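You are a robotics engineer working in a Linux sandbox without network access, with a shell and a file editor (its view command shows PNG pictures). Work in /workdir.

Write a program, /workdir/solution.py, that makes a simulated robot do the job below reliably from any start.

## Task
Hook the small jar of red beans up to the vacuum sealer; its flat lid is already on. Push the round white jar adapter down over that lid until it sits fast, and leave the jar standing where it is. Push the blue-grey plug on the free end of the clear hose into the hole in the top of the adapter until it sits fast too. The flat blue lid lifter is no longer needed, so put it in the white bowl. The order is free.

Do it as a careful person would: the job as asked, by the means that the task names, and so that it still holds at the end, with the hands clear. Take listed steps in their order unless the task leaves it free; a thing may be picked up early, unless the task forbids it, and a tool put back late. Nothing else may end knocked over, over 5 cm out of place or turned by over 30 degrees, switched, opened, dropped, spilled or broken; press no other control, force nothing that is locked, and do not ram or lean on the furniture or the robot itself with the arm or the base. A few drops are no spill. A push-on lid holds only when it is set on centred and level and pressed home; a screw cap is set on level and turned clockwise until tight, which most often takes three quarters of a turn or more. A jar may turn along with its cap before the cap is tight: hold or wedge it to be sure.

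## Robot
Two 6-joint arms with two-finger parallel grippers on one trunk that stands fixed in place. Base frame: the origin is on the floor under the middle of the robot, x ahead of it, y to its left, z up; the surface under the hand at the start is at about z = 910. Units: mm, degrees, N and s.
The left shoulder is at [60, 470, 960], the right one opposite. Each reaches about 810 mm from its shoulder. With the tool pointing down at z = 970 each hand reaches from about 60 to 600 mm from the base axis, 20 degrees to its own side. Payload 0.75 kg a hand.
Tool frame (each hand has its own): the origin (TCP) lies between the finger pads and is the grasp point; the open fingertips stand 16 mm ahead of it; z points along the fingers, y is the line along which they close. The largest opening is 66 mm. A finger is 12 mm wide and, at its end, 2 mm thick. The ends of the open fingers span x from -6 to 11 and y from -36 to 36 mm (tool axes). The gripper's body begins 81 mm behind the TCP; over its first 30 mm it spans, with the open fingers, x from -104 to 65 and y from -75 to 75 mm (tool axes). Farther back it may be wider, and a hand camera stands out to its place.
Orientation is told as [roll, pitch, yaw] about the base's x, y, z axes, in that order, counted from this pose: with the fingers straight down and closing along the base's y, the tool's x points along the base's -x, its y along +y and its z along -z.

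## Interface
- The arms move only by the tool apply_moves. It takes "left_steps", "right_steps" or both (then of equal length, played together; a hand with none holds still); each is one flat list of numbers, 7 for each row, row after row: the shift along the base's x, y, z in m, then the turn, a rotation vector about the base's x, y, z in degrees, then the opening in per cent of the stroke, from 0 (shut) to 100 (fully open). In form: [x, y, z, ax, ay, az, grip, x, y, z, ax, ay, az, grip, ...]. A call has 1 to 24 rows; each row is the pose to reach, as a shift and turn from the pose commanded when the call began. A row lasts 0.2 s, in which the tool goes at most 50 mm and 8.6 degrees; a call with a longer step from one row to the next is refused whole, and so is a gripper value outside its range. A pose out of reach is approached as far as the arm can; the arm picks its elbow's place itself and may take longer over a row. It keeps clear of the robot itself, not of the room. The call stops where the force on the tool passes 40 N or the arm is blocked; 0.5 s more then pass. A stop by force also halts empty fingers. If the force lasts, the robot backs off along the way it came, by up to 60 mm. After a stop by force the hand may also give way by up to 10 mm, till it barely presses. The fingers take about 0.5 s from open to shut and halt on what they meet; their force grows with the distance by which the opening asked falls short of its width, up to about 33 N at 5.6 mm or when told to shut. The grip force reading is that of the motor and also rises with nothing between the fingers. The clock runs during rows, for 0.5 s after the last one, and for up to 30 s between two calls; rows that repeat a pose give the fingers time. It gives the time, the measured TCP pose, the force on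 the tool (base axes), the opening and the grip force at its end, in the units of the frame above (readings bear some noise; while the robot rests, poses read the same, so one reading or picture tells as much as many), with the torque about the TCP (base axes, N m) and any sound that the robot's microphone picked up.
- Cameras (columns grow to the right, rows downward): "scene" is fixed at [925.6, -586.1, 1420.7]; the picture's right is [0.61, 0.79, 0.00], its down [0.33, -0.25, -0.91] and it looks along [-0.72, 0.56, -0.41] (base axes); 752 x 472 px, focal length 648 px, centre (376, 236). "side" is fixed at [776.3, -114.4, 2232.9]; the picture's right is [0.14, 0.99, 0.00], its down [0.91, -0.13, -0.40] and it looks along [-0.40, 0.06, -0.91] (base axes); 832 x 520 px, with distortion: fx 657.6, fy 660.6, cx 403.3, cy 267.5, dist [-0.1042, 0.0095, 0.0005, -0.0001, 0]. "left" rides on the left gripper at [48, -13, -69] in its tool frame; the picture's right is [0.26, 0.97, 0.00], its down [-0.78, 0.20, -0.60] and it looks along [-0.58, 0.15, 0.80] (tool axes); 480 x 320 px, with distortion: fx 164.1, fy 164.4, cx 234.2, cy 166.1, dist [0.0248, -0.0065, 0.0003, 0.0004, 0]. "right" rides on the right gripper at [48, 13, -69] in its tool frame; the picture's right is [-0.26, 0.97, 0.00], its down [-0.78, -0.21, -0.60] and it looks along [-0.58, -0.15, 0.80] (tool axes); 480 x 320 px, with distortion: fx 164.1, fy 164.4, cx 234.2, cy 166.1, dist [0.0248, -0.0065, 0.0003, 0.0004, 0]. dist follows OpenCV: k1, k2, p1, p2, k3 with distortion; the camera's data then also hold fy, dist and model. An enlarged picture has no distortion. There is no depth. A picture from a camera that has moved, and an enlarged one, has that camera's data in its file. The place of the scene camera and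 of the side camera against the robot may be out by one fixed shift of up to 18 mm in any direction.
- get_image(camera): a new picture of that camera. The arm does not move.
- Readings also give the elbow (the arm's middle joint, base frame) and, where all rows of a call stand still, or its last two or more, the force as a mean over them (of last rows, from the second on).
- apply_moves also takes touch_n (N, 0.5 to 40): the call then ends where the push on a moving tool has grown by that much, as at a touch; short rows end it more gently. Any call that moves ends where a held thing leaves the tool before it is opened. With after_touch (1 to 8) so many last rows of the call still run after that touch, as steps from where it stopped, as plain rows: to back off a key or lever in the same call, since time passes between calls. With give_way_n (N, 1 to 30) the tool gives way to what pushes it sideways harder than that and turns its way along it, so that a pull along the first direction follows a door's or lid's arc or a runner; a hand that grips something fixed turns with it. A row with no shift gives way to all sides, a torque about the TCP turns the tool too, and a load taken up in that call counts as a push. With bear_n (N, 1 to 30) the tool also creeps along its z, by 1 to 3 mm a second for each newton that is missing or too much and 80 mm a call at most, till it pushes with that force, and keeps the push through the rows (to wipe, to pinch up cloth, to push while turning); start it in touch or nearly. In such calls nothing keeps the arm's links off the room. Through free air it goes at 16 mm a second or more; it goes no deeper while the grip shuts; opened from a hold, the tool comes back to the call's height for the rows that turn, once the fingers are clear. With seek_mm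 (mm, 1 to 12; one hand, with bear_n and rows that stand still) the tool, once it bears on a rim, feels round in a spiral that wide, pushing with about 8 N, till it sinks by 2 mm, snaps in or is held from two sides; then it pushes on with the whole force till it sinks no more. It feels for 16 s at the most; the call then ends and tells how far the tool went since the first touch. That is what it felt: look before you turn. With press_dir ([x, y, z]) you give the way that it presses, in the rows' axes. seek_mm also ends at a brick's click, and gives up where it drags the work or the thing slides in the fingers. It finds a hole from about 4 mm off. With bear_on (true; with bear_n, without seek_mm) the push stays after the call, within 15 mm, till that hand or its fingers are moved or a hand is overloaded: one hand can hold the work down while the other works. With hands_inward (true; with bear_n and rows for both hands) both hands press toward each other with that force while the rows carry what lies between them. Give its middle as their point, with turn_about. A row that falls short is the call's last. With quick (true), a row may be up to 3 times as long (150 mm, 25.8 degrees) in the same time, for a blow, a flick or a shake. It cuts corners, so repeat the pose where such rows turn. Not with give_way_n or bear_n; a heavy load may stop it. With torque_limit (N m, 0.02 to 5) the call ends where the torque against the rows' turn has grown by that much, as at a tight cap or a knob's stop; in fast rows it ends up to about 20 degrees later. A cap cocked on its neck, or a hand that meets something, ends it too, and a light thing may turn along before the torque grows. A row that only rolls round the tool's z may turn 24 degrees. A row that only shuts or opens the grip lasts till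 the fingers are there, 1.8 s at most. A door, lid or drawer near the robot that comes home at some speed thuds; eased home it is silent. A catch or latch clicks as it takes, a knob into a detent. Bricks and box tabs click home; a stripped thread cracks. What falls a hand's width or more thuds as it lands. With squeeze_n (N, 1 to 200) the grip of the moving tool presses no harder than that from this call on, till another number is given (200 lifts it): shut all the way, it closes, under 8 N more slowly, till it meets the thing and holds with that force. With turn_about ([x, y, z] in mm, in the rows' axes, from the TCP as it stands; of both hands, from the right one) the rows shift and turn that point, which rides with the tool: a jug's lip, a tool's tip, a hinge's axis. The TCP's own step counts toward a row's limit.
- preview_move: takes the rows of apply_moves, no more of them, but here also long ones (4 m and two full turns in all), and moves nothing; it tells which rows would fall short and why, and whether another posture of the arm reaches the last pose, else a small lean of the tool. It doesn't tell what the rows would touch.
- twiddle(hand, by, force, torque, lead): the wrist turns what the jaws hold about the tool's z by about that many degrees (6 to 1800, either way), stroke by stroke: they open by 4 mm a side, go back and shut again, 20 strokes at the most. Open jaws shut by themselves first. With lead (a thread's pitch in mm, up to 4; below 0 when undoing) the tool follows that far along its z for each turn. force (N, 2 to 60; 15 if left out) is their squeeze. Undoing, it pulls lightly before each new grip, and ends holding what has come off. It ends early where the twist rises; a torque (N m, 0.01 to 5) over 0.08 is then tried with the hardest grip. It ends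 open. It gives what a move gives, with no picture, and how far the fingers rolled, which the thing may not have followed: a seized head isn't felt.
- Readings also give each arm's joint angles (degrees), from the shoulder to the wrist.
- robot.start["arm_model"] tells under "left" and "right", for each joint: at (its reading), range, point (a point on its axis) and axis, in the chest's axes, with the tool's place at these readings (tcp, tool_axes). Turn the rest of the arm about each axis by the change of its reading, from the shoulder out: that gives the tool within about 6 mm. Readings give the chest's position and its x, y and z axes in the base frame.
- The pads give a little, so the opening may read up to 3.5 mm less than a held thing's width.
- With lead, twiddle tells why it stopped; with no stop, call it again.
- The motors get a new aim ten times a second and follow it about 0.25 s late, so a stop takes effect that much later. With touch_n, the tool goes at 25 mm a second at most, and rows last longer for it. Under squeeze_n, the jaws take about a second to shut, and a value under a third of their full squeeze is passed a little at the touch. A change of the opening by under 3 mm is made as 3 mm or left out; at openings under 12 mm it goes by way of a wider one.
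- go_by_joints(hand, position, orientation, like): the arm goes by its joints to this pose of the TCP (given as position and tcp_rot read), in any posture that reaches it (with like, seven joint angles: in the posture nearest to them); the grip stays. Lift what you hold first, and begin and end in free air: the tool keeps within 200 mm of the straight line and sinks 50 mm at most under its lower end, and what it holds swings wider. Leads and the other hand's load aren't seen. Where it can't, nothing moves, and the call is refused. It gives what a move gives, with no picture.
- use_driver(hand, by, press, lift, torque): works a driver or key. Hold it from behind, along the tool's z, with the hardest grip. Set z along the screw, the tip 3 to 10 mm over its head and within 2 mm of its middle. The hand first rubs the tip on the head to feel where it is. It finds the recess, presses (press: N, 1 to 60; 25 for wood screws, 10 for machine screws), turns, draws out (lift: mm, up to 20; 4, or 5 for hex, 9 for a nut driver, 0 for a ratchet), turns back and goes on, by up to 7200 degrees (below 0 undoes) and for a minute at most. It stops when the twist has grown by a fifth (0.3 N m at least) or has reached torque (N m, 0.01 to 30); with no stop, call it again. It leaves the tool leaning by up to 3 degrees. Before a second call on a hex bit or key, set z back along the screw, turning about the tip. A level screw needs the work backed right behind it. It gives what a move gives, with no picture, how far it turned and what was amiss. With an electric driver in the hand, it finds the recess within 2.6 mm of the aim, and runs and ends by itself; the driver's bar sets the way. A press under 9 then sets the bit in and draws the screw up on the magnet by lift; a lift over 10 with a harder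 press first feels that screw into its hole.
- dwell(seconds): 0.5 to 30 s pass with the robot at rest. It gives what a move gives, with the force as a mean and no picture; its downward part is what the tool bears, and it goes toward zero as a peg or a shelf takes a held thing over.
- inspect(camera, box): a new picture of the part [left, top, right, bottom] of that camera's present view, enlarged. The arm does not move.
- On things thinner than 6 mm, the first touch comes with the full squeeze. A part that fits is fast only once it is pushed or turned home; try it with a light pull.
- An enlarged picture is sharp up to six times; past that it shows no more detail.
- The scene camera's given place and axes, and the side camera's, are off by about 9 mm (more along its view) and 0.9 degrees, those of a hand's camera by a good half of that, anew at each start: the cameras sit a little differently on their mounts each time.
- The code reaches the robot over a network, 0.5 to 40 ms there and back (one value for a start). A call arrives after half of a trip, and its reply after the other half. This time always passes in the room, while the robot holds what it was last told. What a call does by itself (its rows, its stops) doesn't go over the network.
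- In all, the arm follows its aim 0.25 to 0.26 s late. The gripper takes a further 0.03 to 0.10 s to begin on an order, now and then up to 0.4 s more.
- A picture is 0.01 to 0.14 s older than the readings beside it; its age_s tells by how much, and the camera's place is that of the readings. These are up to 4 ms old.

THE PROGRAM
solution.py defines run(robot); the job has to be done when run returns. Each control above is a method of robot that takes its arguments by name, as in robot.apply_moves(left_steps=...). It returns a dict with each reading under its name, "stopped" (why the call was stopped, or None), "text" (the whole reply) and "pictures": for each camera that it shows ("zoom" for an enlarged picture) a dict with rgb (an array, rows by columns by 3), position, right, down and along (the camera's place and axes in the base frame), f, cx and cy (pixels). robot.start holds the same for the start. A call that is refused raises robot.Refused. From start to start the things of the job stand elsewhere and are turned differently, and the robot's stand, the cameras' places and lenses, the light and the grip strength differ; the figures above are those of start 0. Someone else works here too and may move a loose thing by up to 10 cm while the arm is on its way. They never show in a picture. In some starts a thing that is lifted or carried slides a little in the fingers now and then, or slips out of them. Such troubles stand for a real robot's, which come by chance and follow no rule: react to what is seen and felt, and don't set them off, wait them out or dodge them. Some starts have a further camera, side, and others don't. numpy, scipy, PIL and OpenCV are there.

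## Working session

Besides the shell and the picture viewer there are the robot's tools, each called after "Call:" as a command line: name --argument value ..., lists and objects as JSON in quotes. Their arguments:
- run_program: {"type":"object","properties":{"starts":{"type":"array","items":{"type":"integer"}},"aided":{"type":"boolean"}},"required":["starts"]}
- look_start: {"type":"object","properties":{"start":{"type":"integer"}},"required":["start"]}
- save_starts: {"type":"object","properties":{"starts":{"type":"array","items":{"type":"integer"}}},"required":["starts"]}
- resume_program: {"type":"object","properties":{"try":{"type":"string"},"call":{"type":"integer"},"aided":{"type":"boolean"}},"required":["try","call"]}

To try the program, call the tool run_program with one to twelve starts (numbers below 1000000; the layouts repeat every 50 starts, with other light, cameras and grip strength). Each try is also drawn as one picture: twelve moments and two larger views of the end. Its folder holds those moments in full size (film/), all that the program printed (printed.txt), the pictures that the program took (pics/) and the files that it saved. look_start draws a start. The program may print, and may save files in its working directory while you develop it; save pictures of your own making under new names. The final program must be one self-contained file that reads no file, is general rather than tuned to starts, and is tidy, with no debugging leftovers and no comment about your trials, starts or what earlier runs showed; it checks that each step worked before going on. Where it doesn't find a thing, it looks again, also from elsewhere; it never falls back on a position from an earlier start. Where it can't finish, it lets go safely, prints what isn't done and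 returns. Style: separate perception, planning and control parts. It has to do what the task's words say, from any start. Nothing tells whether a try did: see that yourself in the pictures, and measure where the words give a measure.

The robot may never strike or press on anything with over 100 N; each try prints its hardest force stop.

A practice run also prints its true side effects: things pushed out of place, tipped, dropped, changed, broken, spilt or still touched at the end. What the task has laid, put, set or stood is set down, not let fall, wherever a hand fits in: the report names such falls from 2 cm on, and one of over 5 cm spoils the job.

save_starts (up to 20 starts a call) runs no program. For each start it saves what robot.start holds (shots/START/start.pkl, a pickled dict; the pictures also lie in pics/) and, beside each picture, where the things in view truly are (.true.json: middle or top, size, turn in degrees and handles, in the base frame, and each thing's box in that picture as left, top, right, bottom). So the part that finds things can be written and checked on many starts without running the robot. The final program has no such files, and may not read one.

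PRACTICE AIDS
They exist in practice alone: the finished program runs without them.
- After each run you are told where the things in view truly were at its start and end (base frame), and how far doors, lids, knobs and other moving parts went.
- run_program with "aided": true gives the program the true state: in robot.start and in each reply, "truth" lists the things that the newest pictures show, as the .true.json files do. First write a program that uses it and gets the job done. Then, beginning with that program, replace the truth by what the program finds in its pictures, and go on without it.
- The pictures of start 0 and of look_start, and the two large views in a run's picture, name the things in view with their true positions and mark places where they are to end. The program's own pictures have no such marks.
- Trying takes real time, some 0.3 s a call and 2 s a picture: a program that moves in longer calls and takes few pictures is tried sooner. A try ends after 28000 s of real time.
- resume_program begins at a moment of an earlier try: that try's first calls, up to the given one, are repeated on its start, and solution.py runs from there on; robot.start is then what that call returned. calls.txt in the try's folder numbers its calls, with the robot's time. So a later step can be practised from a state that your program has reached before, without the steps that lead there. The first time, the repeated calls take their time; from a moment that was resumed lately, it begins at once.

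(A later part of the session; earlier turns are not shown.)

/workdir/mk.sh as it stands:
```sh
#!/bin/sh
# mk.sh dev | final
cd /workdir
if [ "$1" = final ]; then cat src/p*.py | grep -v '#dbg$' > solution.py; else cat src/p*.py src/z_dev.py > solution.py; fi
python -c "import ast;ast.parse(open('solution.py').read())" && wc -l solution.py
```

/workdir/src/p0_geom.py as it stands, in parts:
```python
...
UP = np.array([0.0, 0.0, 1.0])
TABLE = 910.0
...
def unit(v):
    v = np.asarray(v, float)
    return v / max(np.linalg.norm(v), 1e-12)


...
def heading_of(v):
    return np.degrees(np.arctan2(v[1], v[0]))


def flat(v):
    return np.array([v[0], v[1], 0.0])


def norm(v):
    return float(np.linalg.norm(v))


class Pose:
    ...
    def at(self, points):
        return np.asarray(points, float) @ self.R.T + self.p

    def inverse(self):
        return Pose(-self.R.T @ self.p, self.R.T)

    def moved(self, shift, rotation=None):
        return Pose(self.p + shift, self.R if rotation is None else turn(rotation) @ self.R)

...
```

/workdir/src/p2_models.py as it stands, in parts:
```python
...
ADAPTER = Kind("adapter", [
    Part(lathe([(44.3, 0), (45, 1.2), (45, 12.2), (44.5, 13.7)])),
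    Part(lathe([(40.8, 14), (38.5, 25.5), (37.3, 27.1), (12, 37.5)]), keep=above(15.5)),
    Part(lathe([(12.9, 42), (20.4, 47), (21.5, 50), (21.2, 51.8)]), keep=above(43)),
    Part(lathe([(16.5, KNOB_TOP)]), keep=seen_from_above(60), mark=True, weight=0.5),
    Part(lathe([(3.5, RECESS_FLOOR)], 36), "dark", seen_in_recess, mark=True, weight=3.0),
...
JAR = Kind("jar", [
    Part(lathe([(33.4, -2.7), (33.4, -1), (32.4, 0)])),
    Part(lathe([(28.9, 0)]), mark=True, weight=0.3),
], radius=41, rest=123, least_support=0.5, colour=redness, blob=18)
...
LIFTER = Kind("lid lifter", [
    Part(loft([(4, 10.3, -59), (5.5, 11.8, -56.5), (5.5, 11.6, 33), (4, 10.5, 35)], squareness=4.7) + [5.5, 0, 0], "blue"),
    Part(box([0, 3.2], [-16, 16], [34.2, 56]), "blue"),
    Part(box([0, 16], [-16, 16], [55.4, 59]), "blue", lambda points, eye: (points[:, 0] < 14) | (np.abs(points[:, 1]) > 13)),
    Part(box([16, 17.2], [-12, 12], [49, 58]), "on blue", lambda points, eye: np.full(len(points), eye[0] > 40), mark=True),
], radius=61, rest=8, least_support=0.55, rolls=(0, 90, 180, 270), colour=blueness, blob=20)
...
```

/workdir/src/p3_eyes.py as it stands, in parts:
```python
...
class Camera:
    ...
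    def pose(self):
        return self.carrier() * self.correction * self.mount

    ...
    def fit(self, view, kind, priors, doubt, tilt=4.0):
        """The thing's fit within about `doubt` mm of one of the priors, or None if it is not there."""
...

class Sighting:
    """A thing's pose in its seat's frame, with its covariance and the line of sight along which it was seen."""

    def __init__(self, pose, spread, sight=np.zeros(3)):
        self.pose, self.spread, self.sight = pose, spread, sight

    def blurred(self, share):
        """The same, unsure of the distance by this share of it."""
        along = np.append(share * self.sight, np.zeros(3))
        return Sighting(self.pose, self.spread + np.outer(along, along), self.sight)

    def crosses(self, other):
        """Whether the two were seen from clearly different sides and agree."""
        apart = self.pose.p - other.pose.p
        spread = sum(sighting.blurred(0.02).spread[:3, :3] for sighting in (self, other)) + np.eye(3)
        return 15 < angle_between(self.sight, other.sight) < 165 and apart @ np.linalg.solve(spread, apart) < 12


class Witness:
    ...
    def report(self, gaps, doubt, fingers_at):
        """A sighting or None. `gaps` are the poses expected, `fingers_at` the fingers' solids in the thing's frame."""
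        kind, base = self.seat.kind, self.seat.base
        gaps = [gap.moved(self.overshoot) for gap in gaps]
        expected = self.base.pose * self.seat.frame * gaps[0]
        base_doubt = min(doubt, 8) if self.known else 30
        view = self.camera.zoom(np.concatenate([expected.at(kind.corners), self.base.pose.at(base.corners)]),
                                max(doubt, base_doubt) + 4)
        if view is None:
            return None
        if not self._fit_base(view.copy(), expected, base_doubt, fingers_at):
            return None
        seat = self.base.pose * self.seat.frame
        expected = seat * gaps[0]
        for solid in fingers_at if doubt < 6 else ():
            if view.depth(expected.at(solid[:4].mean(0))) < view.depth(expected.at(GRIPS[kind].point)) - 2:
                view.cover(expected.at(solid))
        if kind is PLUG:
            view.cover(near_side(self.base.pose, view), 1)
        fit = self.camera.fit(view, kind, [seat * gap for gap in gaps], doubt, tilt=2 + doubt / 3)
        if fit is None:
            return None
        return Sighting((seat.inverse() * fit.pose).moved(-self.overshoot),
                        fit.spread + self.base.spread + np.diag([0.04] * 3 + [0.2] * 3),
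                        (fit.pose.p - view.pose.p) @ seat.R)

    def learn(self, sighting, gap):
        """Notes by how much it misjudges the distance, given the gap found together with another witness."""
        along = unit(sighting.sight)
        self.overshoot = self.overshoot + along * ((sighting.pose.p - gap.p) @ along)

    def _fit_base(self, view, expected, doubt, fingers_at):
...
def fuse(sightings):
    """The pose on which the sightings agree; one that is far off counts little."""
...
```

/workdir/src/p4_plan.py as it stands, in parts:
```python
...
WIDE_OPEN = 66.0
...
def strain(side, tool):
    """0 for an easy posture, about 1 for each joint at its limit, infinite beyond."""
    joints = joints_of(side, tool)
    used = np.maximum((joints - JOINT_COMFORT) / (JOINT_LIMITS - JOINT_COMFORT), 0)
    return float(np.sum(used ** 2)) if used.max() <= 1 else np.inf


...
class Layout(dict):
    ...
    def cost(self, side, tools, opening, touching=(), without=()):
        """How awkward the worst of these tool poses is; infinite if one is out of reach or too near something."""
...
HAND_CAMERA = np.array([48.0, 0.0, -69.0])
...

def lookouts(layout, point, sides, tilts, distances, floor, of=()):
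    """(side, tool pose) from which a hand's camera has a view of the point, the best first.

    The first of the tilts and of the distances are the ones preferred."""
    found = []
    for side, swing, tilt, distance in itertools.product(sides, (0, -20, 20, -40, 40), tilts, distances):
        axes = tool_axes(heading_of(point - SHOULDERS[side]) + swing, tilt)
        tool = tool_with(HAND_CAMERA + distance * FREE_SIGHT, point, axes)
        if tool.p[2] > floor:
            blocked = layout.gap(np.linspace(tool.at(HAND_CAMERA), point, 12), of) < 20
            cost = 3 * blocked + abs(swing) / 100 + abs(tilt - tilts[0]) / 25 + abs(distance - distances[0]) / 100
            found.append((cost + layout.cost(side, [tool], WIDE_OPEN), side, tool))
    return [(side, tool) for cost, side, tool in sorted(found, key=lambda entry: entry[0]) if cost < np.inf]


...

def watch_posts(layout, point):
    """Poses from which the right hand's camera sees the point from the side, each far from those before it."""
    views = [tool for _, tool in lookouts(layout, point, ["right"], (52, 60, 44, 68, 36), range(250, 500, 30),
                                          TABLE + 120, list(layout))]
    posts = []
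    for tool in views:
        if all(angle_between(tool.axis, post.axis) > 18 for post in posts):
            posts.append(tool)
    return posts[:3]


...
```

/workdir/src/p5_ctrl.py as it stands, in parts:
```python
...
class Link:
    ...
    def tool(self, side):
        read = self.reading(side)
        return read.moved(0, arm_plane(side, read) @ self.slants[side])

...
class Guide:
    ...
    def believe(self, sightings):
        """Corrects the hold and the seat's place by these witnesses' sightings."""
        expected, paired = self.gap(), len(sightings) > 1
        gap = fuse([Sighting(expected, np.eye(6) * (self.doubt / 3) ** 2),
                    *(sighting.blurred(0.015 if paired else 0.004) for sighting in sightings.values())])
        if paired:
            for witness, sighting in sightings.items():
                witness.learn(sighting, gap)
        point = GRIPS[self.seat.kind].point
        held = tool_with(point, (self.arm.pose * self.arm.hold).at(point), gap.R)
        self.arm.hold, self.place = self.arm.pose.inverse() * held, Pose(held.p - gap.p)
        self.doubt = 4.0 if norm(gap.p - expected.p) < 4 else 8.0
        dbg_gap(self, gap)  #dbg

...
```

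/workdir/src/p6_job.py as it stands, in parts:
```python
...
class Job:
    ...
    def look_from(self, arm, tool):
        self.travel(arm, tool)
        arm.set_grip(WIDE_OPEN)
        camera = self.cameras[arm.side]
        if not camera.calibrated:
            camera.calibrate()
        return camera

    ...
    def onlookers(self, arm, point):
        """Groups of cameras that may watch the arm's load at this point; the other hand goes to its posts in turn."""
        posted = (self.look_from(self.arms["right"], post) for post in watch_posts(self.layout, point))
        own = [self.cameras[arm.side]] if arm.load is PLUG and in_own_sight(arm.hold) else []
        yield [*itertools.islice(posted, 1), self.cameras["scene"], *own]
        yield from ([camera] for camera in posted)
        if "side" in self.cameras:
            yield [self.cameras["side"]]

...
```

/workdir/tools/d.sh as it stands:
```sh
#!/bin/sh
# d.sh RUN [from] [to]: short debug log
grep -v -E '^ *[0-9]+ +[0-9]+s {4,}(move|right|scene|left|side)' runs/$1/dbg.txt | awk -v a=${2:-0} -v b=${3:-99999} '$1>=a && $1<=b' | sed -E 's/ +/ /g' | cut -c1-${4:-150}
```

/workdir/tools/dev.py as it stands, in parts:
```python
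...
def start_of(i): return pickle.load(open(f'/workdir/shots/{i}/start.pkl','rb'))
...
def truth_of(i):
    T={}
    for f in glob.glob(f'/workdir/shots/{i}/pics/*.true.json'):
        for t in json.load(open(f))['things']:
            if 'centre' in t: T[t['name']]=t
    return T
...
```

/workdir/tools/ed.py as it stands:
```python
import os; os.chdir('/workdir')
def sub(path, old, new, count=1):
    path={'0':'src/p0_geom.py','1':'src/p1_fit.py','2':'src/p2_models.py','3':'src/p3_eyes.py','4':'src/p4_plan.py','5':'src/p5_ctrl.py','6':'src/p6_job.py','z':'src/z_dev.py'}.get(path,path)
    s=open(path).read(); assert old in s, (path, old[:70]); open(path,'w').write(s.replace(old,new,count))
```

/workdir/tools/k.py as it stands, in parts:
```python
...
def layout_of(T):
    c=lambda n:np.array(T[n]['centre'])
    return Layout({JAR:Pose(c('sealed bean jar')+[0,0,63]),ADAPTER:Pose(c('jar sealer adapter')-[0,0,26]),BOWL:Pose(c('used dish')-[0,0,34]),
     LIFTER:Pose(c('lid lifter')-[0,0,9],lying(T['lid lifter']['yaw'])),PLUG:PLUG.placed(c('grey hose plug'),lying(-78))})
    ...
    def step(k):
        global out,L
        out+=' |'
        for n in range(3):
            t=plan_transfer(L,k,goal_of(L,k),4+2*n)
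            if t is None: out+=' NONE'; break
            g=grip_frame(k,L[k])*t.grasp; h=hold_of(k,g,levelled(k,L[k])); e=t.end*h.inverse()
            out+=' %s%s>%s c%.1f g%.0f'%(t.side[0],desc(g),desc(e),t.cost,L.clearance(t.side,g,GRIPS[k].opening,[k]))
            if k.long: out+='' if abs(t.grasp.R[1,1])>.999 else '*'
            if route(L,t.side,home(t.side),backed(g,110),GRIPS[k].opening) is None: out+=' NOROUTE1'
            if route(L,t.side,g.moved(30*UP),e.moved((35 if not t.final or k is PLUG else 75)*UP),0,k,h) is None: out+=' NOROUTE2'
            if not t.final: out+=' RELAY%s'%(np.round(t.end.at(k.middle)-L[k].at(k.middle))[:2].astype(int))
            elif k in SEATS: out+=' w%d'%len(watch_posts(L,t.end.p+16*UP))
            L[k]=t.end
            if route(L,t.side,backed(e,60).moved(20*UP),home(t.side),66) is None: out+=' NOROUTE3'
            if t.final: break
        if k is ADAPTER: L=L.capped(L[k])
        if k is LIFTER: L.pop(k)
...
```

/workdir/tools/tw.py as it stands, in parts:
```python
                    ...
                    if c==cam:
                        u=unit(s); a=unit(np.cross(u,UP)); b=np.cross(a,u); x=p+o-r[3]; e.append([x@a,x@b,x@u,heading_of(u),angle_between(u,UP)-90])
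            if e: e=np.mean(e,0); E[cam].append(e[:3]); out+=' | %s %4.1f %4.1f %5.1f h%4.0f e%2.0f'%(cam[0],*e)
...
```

```bash
cd /workdir && tools/d.sh 022_start20 122 142 170; python - <<'E'
exec(open('/workdir/tools/ed.py').read())
sub('3','''        return Sighting((seat.inverse() * fit.pose).moved(-self.overshoot),
                        fit.spread + self.base.spread + np.diag([0.04] * 3 + [0.2] * 3),
                        (fit.pose.p - view.pose.p) @ seat.R)
''','''        return Sighting(seat.inverse() * fit.pose, fit.spread + self.base.spread + MODEL_SPREAD,
                        (fit.pose.p - view.pose.p) @ seat.R)
''')
sub('3','''        self.overshoot = self.overshoot + along * ((sighting.pose.p - gap.p) @ along)
''','''        self.overshoot = along * ((sighting.pose.p - gap.p) @ along)

    def rectified(self, sighting):
        return Sighting(sighting.pose.moved(-self.overshoot), sighting.spread, sighting.sight)
''')
sub('3','''class Sighting:
''','''MODEL_SPREAD = np.diag([0.06, 0.06, 1.4, 0.2, 0.2, 0.2])


class Sighting:
''')
sub('5','''        expected, paired = self.gap(), len(sightings) > 1
        gap = fuse([Sighting(expected, np.eye(6) * (self.doubt / 3) ** 2),
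                    *(sighting.blurred(0.015 if paired else 0.004) for sighting in sightings.values())])
''','''        expected, paired = self.gap(), len(sightings) > 1
        gap = fuse([Sighting(expected, np.eye(6) * (self.doubt / 3) ** 2),
                    *(sighting.blurred(0.02) if paired else witness.rectified(sighting).blurred(0.004)
                      for witness, sighting in sightings.items())])
''')
sub('4','''def lookouts(layout, point, sides, tilts, distances, floor, of=()):
    """(side, tool pose) from which a hand's camera has a view of the point, the best first.

    The first of the tilts and of the distances are the ones preferred."""
''','''def lookouts(layout, point, sides, tilts, distances, floor, of=(), across=np.zeros(3)):
    """(side, tool pose) from which a hand's camera has a view of the point, the best first.

    The first of the tilts and of the distances are the ones preferred, and views square to `across`."""
''')
sub('4','''            found.append((cost + layout.cost(side, [tool], WIDE_OPEN), side, tool))
''','''            cost += 2 * (unit(flat(tool.axis)) @ across) ** 4
            found.append((cost + layout.cost(side, [tool], WIDE_OPEN), side, tool))
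''')
sub('4','''def watch_posts(layout, point):
    """Poses from which the right hand's camera sees the point from the side, each far from those before it."""
    views = [tool for _, tool in lookouts(layout, point, ["right"], (52, 60, 44, 68, 36), range(250, 500, 30),
                                          TABLE + 120, list(layout))]
''','''def watch_posts(layout, point, eye):
    """Poses from which the right hand's camera sees the point from another side than a camera at `eye` does."""
    views = [tool for _, tool in lookouts(layout, point, ["right"], (52, 60, 44, 68, 36), range(250, 500, 30),
                                          TABLE + 120, list(layout), unit(flat(point - eye)))]
''')
sub('6','''        posted = (self.look_from(self.arms["right"], post) for post in watch_posts(self.layout, point))
''','''        posts = watch_posts(self.layout, point, self.cameras["scene"].pose().p)
        posted = (self.look_from(self.arms["right"], post) for post in posts)
''')
sub('tools/tw.py','x=p+o-r[3]','x=p+o*(run<"023")-r[3]')
sub('tools/k.py','watch_posts(L,t.end.p+16*UP)','watch_posts(L,t.end.p+16*UP,np.array([900,-500,1400]))')
E
cat > /tmp/k4.py <<'E'
import sys; sys.argv=['x']
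exec(open('/workdir/tools/k.py').read().split("if __name__")[0])
for i in range(50):
    T=truth_of(i); T.setdefault('grey hose plug',{'centre':[442,339,916]}); L=layout_of(T); L.pop(LIFTER); L.pop(ADAPTER)
    eye=np.array(start_of(i)['pictures']['scene']['position']); p=L[JAR].p
    a,b=watch_posts(L,p,p+UP)[0],watch_posts(L,p,eye)[0]
    f=lambda t:abs((heading_of(t.axis)-heading_of(p-eye)+90)%180-90)
    if f(a)<55 or f(a)!=f(b): print(i,'%.0f>%.0f d%.0f>%.0f s%.1f'%(f(a),f(b),norm(a.at(HAND_CAMERA)-p),norm(b.at(HAND_CAMERA)-p),strain('right',b)),b.p.round(),end='; ')
E
python /tmp/k4.py
```

```text
122 186s press look adapter [ 331.1 63.9 1039.6] err [ 1.1 0.9 -2.4] tilt 0.6 sup 0.79 seen 1.00
126 190s press look adapter [ 331.2 64.4 1039.7] err [ 1.2 1.4 -2.3] tilt 0.8 sup 0.79 seen 0.84
131 197s bear 4 [ 331.9 63.7 1079.4] [-0.6, 2.8, 1.9] snaps 0 None ja[329 63 971] t0 ad[ 329 63 1042] t0
132 199s bear 8 [ 331.9 63.8 1079.3] [5.6, -6.3, 18.7] snaps 0 None ja[330 63 971] t0 ad[ 330 63 1042] t0
133 202s bear 12 [ 331.7 63.8 1079.3] [10.3, -11.5, 25.1] snaps 0 None 
134 203s ease [ 1.4 -1.4 0. ] [-6.4, 13.3, 5.3]
135 205s >> heard: snap
135 205s >> stopped in row 10 (left hand): the force on the tool passed its limit at 40 N (the readings are from after the stop); the commanded pose is now the measured o
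135 205s bear 16 [ 333. 64.8 1082.3] [4.8, -5.9, 9.3] snaps 1 stopped in row 10 (left hand): the force on the tool passed its limit at 40 N (the readings are from after t
137 207s adapter pressed 
138 213s take plug left final True cost 3.4 [ -41. 45. 54. 0. 80. -124.]
8 48>68 d250>250 s0.0 [ 295.  -37. 1154.]; 11 41>61 d250>250 s0.0 [ 289.   48. 1154.]; 13 44>64 d340>340 s0.0 [ 349.  127. 1135.]; 16 15>55 d250>250 s0.0 [ 402.  -61. 1154.]; 20 53>73 d250>250 s0.0 [ 234.  -28. 1154.]; 22 47>67 d250>250 s0.0 [ 332.  -89. 1154.]; 24 36>56 d250>250 s0.0 [ 242.   62. 1154.]; 27 51>71 d250>250 s0.0 [ 331.   59. 1154.]; 29 33>53 d250>250 s0.2 [ 327.   92. 1154.]; 30 57>77 d250>250 s0.0 [ 322.  125. 1135.]; 32 52>72 d250>250 s0.0 [ 305.   49. 1154.]; 
```

```bash
cd /workdir && ./mk.sh dev && wc -l src/*.py solution.py && python -c "import ast;ast.parse(open('solution.py').read())" && ls runs | tail -8
```

```text
1919 solution.py
    96 src/p0_geom.py
   304 src/p1_fit.py
   170 src/p2_models.py
   212 src/p3_eyes.py
   424 src/p4_plan.py
   290 src/p5_ctrl.py
   362 src/p6_job.py
    61 src/z_dev.py
  1919 solution.py
  3838 total
021_start33
021_start7
022_start20
022_start22
022_start29
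022_start41
022_start46
022_start8
```

```bash
cd /workdir && cat src/p6_job.py
```

```text
# ---------------------------------------------------------------------- the job

SEARCH_SPOTS = (("left", 450, 280), ("left", 350, 120), ("left", 540, 100), ("right", 380, -60),
                ("right", 530, -130), ("right", 350, -270))
MOST_TROUBLES = 5


class Job:
    def __init__(self, robot):
        self.link = Link(robot)
        self.arms = {side: Arm(self.link, side) for side in SHOULDERS}
        self.cameras = {name: Camera(self.link, name) for name in self.link.first_pictures}
        self.layout = Layout()
        self.steps = {LIFTER: self.stow_lifter, ADAPTER: self.fit_adapter, PLUG: self.fit_plug}
        self.done, self.handled = set(), set()

    # Moving about

    def travel(self, arm, goal):
        way = route(self.layout, arm.side, arm.pose, goal, arm.grip, arm.load, arm.hold)
        if way is None:
            raise Trouble(f"the {arm.side} hand has no free way")
        arm.follow(way)

    def park(self, *sides):
        for side in sides:
            if norm(self.arms[side].pose.p - home(side).p) > 30:
                self.travel(self.arms[side], home(side))

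    def use(self, side):
        """This arm, with the other one out of its way."""
        self.park(*(other for other in SHOULDERS if other != side))
        return self.arms[side]

    def look_from(self, arm, tool):
        self.travel(arm, tool)
        arm.set_grip(WIDE_OPEN)
        camera = self.cameras[arm.side]
        if not camera.calibrated:
            camera.calibrate()
        return camera

    # Finding things

    def survey(self):
        """Places the things that still matter, roughly by the scene camera and then exactly by a hand's camera."""
        served = {BOWL: LIFTER, ADAPTER: ADAPTER, JAR: ADAPTER, CAPPED_JAR: PLUG, LIFTER: LIFTER, PLUG: PLUG}
        kinds = [kind for kind, step in served.items()
                 if step not in self.done and (kind is not CAPPED_JAR or ADAPTER in self.done)]
        self.park(*SHOULDERS)
        before, glimpses = self.layout, Layout({kind: self.layout[kind] for kind in self.layout if kind not in kinds})
        for kind in kinds:
            for pose in self.candidates(self.cameras["scene"], kind, glimpses)[:1]:
                glimpses[kind] = pose
                dbg_pose('glimpse', kind, pose)  #dbg
        self.layout = Layout({**before, **glimpses})
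        for kind in kinds:
            if kind is JAR and self.adapter_lies_on_jar():
                self.layout[JAR] = before[JAR]
            elif kind is LIFTER and kind in self.handled and self.bowl_holds_lifter():
                self.finish(LIFTER)
            elif not (any(self.check(kind, pose) for pose in self.hunches(kind, glimpses, before)) or self.find(kind)):
                self.layout.pop(kind, None)

    def hunches(self, kind, glimpses, before):
        """Where to look for the thing first."""
        poses = [layout[kind] for layout in (glimpses, before) if kind in layout]
        if kind is ADAPTER and kind in self.handled and JAR in before:
            poses.insert(len(poses) - 1, Pose(before[JAR].p - 8 * UP))
        return poses

    def adapter_lies_on_jar(self):
        return ADAPTER in self.handled and ADAPTER in self.layout and self.layout[ADAPTER].p[2] > TABLE + 70

    @staticmethod
    def candidates(camera, kind, known):
        poses = [kind.grounded(fit.pose) for fit in camera.search(kind, known)]
        return [pose for pose in poses if known.gap(flat(pose.at(kind.middle))[None], [kind]) > 3]

    def check(self, kind, pose):
        """Measures the thing from a hand near this pose and notes it there; gives that hand's camera, or None."""
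        views = lookouts(self.layout, pose.at(kind.middle), SHOULDERS, (25, 10, 40), (190, 250, 310), OVER_ALL,
                         [kind, JAR] if kind is ADAPTER else [kind])
        for side, tool in views[:1] + views[5:6]:
            camera = self.look_from(self.use(side), tool)
            fit = camera.measure(kind, kind.around(pose, 24), 45)
            if fit and norm(shift := flat(fit.pose.at(kind.middle) - pose.at(kind.middle))) > 20:
                fit = camera.measure(kind, kind.around(pose.moved(shift), 24), 30)
            if fit and fit.seen > 0.6 and fit.support > (0.7 if kind.long else 0.5):
                from_hand = self.link.tool(side).inverse() * fit.pose
                if not kind.long and fit.support > 0.6:
                    self.link.level_by(side, fit.pose.axis)
                self.layout[kind] = levelled(kind, self.link.tool(side) * from_hand)
                dbg_pose('check ' + side, kind, self.link.tool(side) * from_hand, fit)  #dbg
                return camera
        return None

    def viewpoints(self):
        """The fixed cameras, then the hands' cameras from one place after another."""
        for camera in self.cameras.values():
            if not camera.on_hand:
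                self.park(*SHOULDERS)
                yield camera
        for side, x, y in SEARCH_SPOTS:
            for _, tool in lookouts(self.layout, np.array([x, y, TABLE]), [side], (25, 40, 10), (360, 320), OVER_ALL,
                                    list(self.layout))[:1]:
                yield self.look_from(self.use(side), tool)

    def find(self, kind):
        """Looks for the thing all over the table; tells whether it was found."""
        dbg('FIND', kind.name)  #dbg
        return any(self.check(kind, pose) for camera in self.viewpoints()
                   for pose in self.candidates(camera, kind, self.layout))

    def bowl_holds_lifter(self):
        camera = BOWL in self.layout and self.check(BOWL, self.layout[BOWL])
        view = camera and camera.zoom(self.layout[BOWL].at(BOWL.corners), 5)
        return bool(view) and lifter_shows_in(view, self.layout[BOWL])

    # Taking and setting down

    def take(self, kind, transfer):
        """Closes in on the thing by sight and grips it; tells False if it is not where it was planned for."""
        arm, grip, planned = self.use(transfer.side), GRIPS[kind], self.layout[kind]

        def aim(standoff):
            return backed(grip_frame(kind, self.layout[kind]) * transfer.grasp, standoff)

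        dbg('take', kind.name, transfer.side, 'final', transfer.final, 'cost %.1f' % transfer.cost, joints_of(arm.side, aim(0)).round())  #dbg
        if not self.cameras[arm.side].calibrated:
            self.look_from(arm, home(arm.side))
        arm.set_grip(grip.opening)
        self.travel(arm, aim(STANDOFFS[0]))
        for standoff, doubt in zip(STANDOFFS, (30, 10, 5)):
            for _ in range(3):
                arm.reach(aim(standoff), 1.0 + standoff / 15)
                fit = self.cameras[arm.side].measure(kind, kind.around(self.layout[kind], 12 * (doubt > 20)), doubt)
                if fit is None or kind.strayed(planned, fit.pose):
                    arm.follow([backed(arm.pose, STANDOFFS[0] - standoff)])
                    return False
                self.layout[kind] = levelled(kind, fit.pose)
                dbg_pose('standoff %d' % standoff, kind, fit.pose, fit)  #dbg
                if norm(arm.pose.p - aim(standoff).p) < 1.0 + standoff / 5:
                    break
        self.handled.add(kind)
        if kind.long:
            arm.reach(aim(0).moved(5 * UP), 1.5, tries=2, pace=6.0)
            arm.set_grip(grip.widths[1] + 2)
            arm.bear(2, rows=6)
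        else:
            arm.reach(aim(0), 1.2, tries=2, pace=6.0)
        dbg('miss', arm.pose.inverse().at(aim(0).p))  #dbg
        arm.set_grip(0)
        dbg('width', self.link.opening(arm.side))  #dbg
        if not grip.widths[0] < self.link.opening(arm.side) < grip.widths[1]:
            arm.set_grip(grip.opening)
            arm.follow([aim(STANDOFFS[0])])
            raise Trouble(f"the fingers missed the {kind.name}")
        arm.load, arm.hold = kind, hold_of(kind, arm.pose, self.layout[kind])
        arm.rise(30)
        return True

    def review_hold(self, arm):
        """Measures anew how the load sits in the fingers."""
        fit = self.cameras[arm.side].measure(arm.load, arm.load_poses(10), 10)
        dbg_hold(arm, fit)  #dbg
        if fit:
            arm.hold = hold_of(arm.load, arm.pose, fit.pose)

    def let_go(self, arm, wider=0):
        """Opens the fingers and draws them back, rising all the way."""
        if arm.load not in self.done:
            self.layout[arm.load] = arm.pose * arm.hold
        arm.set_grip(GRIPS[arm.load].opening + wider)
        away = flat(-arm.pose.axis) + max(-arm.pose.axis[2], 0.4) * UP
        arm.follow([arm.pose.moved(30 * away), arm.pose.moved(60 * away + 20 * UP)], 12.0)

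    def set_down(self, arm, pose):
        """Lowers the load to this pose, in which it rests, and lets go."""
        self.review_hold(arm)
        tool = pose * arm.hold.inverse()
        arm.reach(tool.moved(10 * UP), 2.0)
        arm.follow([tool.moved(-2 * UP)], 4.0)
        dbg_look(self, 'lowered')  #dbg
        self.let_go(arm)
        dbg_look(self, 'released')  #dbg

    def put_on_table(self, arm, pose):
        self.travel(arm, pose.moved(35 * UP) * arm.hold.inverse())
        self.set_down(arm, pose)

    def fetch(self, kind):
        """Takes the thing in a grasp that serves its goal, first moving it to a handier spot if need be."""
        for attempt in range(6):
            transfer = plan_transfer(self.layout, kind, goal_of(self.layout, kind), 4.0 + 1.5 * attempt)
            if transfer is None:
                raise Trouble(f"there is no room to take the {kind.name}")
            if not self.take(kind, transfer):
                dbg('NOT WHERE PLANNED')  #dbg
                self.survey()
            elif transfer.final:
                return self.arms[transfer.side]
            else:
                self.put_on_table(self.arms[transfer.side], transfer.end)
                if not self.check(kind, self.layout[kind]):
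                    self.survey()
        raise Trouble(f"the {kind.name} could not be taken")

    def carry(self, arm, height):
        """Brings the load to this height over its goal; gives its pose at the goal."""
        end, _ = best_end(self.layout, arm.load, arm.side, arm.hold, goal_of(self.layout, arm.load), arm.pose)
        if end is None:
            raise Trouble(f"the {arm.load.name} cannot be brought to its place in this grasp")
        self.travel(arm, end.moved(height * UP) * arm.hold.inverse())
        dbg('carried', arm.load.name, joints_of(arm.side, arm.pose).round())  #dbg
        return end

    def onlookers(self, arm, point):
        """Groups of cameras that may watch the arm's load at this point; the other hand goes to its posts in turn."""
        posts = watch_posts(self.layout, point, self.cameras["scene"].pose().p)
        posted = (self.look_from(self.arms["right"], post) for post in posts)
        own = [self.cameras[arm.side]] if arm.load is PLUG and in_own_sight(arm.hold) else []
        yield [*itertools.islice(posted, 1), self.cameras["scene"], *own]
        yield from ([camera] for camera in posted)
        if "side" in self.cameras:
            yield [self.cameras["side"]]

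    def guide(self, arm):
        """Brings the load over its seat; gives a guide with witnesses for the rest of the way."""
        seat = SEATS[arm.load]
        for _ in range(3):
            carried = arm.hold
            self.carry(arm, seat.stages[0] + (seat.depth if arm.load is ADAPTER else 0))
            self.review_hold(arm)
            if angle_between(carried.axis, arm.hold.axis) < 10:
                break
        guide = Guide(arm, seat, self.layout[seat.base])
        guide.muster(self.onlookers(arm, guide.place.p))
        return guide

    # The steps

    def stow_lifter(self):
        arm = self.fetch(LIFTER)
        camera = self.cameras[arm.side]
        end = self.carry(arm, 75)
        for height, doubt in ((75, 25), (35, 10)):
            arm.reach(end.moved(height * UP) * arm.hold.inverse(), 3.0)
            view = camera.zoom(self.layout[BOWL].at(BOWL.corners), doubt)
            if view:
                view.cover((arm.pose * arm.hold).at(LIFTER.corners), 8)
            fit = camera.fit(view, BOWL, [self.layout[BOWL]], doubt)
            if fit is None:
                raise Trouble("the bowl was not seen under the lid lifter")
            dbg_pose('bowl', BOWL, fit.pose, fit)  #dbg
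            self.layout[BOWL] = Pose(fit.pose.at([0, 0, BOWL_REST]) - BOWL_REST * UP)
            end = in_bowl(self.layout[BOWL], end.R)
        self.set_down(arm, end)
        if not self.bowl_holds_lifter():
            raise Trouble("the lid lifter is not in the bowl")
        self.finish(LIFTER)

    def fit_adapter(self):
        arm = self.fetch(ADAPTER)
        snaps = self.link.snaps
        next(self.guide(arm).entries())
        self.let_go(arm)
        dbg_look(self, 'adapter released')  #dbg
        for _ in range(2):
            if self.link.snaps == snaps:
                self.press_adapter(arm)
        dbg_look(self, 'adapter pressed')  #dbg
        if self.link.snaps == snaps:
            raise Trouble("the adapter did not snap onto the lid")

    def press_adapter(self, arm):
        """Presses on the middle of the adapter with the shut fingertips."""
        arm.set_grip(0)
        for height, doubt in ((45, 15), (14, 6)):
            arm.reach(pressing_pose(self.layout[ADAPTER].at(HOLE.p) + height * UP), 2.0)
            fit = self.cameras[arm.side].measure(ADAPTER, [self.layout[ADAPTER]], doubt)
            if fit is None:
                raise Trouble("the adapter was not seen on the jar")
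            dbg_pose('press look', ADAPTER, fit.pose, fit)  #dbg
            self.layout[ADAPTER] = levelled(ADAPTER, fit.pose)
        hole = self.layout[ADAPTER].at(HOLE.p)
        arm.reach(pressing_pose(hole + 7 * UP), 1.2)
        arm.follow([pressing_pose(hole)], 4.0)
        arm.press(FINGERTIP)
        arm.rise(60)

    def fit_plug(self):
        arm = self.fetch(PLUG)
        snaps = self.link.snaps
        for _ in self.guide(arm).entries():
            if self.link.snaps > snaps or arm.press(arm.hold.p):
                break
        self.finish(PLUG)
        arm.bear(2)
        self.let_go(arm, wider=16)
        dbg_look(self, 'plug released')  #dbg

    def finish(self, kind):
        self.done.add(kind)
        if kind is ADAPTER:
            self.layout = self.layout.capped(Pose(self.layout[ADAPTER].p))
        else:
            self.layout.pop(kind, None)

    def clear_hands(self):
        """Sets down what is still held and parks the hands."""
        for arm in self.arms.values():
            if arm.load:
                arm.stay(4)
                if arm.is_empty() or arm.load in self.done:
                    arm.set_grip(GRIPS[arm.load].opening)
            if norm(arm.pose.p - home(arm.side).p) > 30:
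                arm.rise(20)
        for arm in self.arms.values():
            if arm.load:
                self.put_on_table(self.use(arm.side), resting_place(self.layout, arm.load, arm.side, arm.hold, arm.pose))
        self.park(*SHOULDERS)

    def next_step(self, troubles):
        """The thing to deal with next, or None; one that gave trouble waits for the other.

        The plug comes last, since its hose then arches through the space over the table."""
        order = (ADAPTER, LIFTER) if adapter_goes_first(self.layout) else (LIFTER, ADAPTER)
        open_steps = [kind for kind in (*order, PLUG) if kind not in self.done and troubles[kind] < MOST_TROUBLES
                      and (kind is not PLUG or ADAPTER in self.done)]
        return min(open_steps, key=lambda kind: (kind is PLUG, troubles[kind] // 2), default=None)

    def do(self):
        troubles, surveyed = collections.Counter(), False
        while kind := self.next_step(troubles):
            try:
                if surveyed:
                    self.steps[kind]()
                else:
                    self.clear_hands()
                    self.survey()
                    surveyed = True
            except Trouble as trouble:
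                print(f"Trouble: {trouble}")
                dbg('TROUBLE', trouble)  #dbg
                troubles[kind] += 1
                surveyed = False
            if self.link.snaps and ADAPTER not in self.done and ADAPTER in self.layout:
                self.finish(ADAPTER)
        try:
            self.clear_hands()
        except Trouble as trouble:
            print(f"Trouble: {trouble}")
        for kind in self.steps:
            if kind not in self.done:
                print(f"Not done: the {kind.name} is not in its place")


def run(robot):
    Job(robot).do()
```

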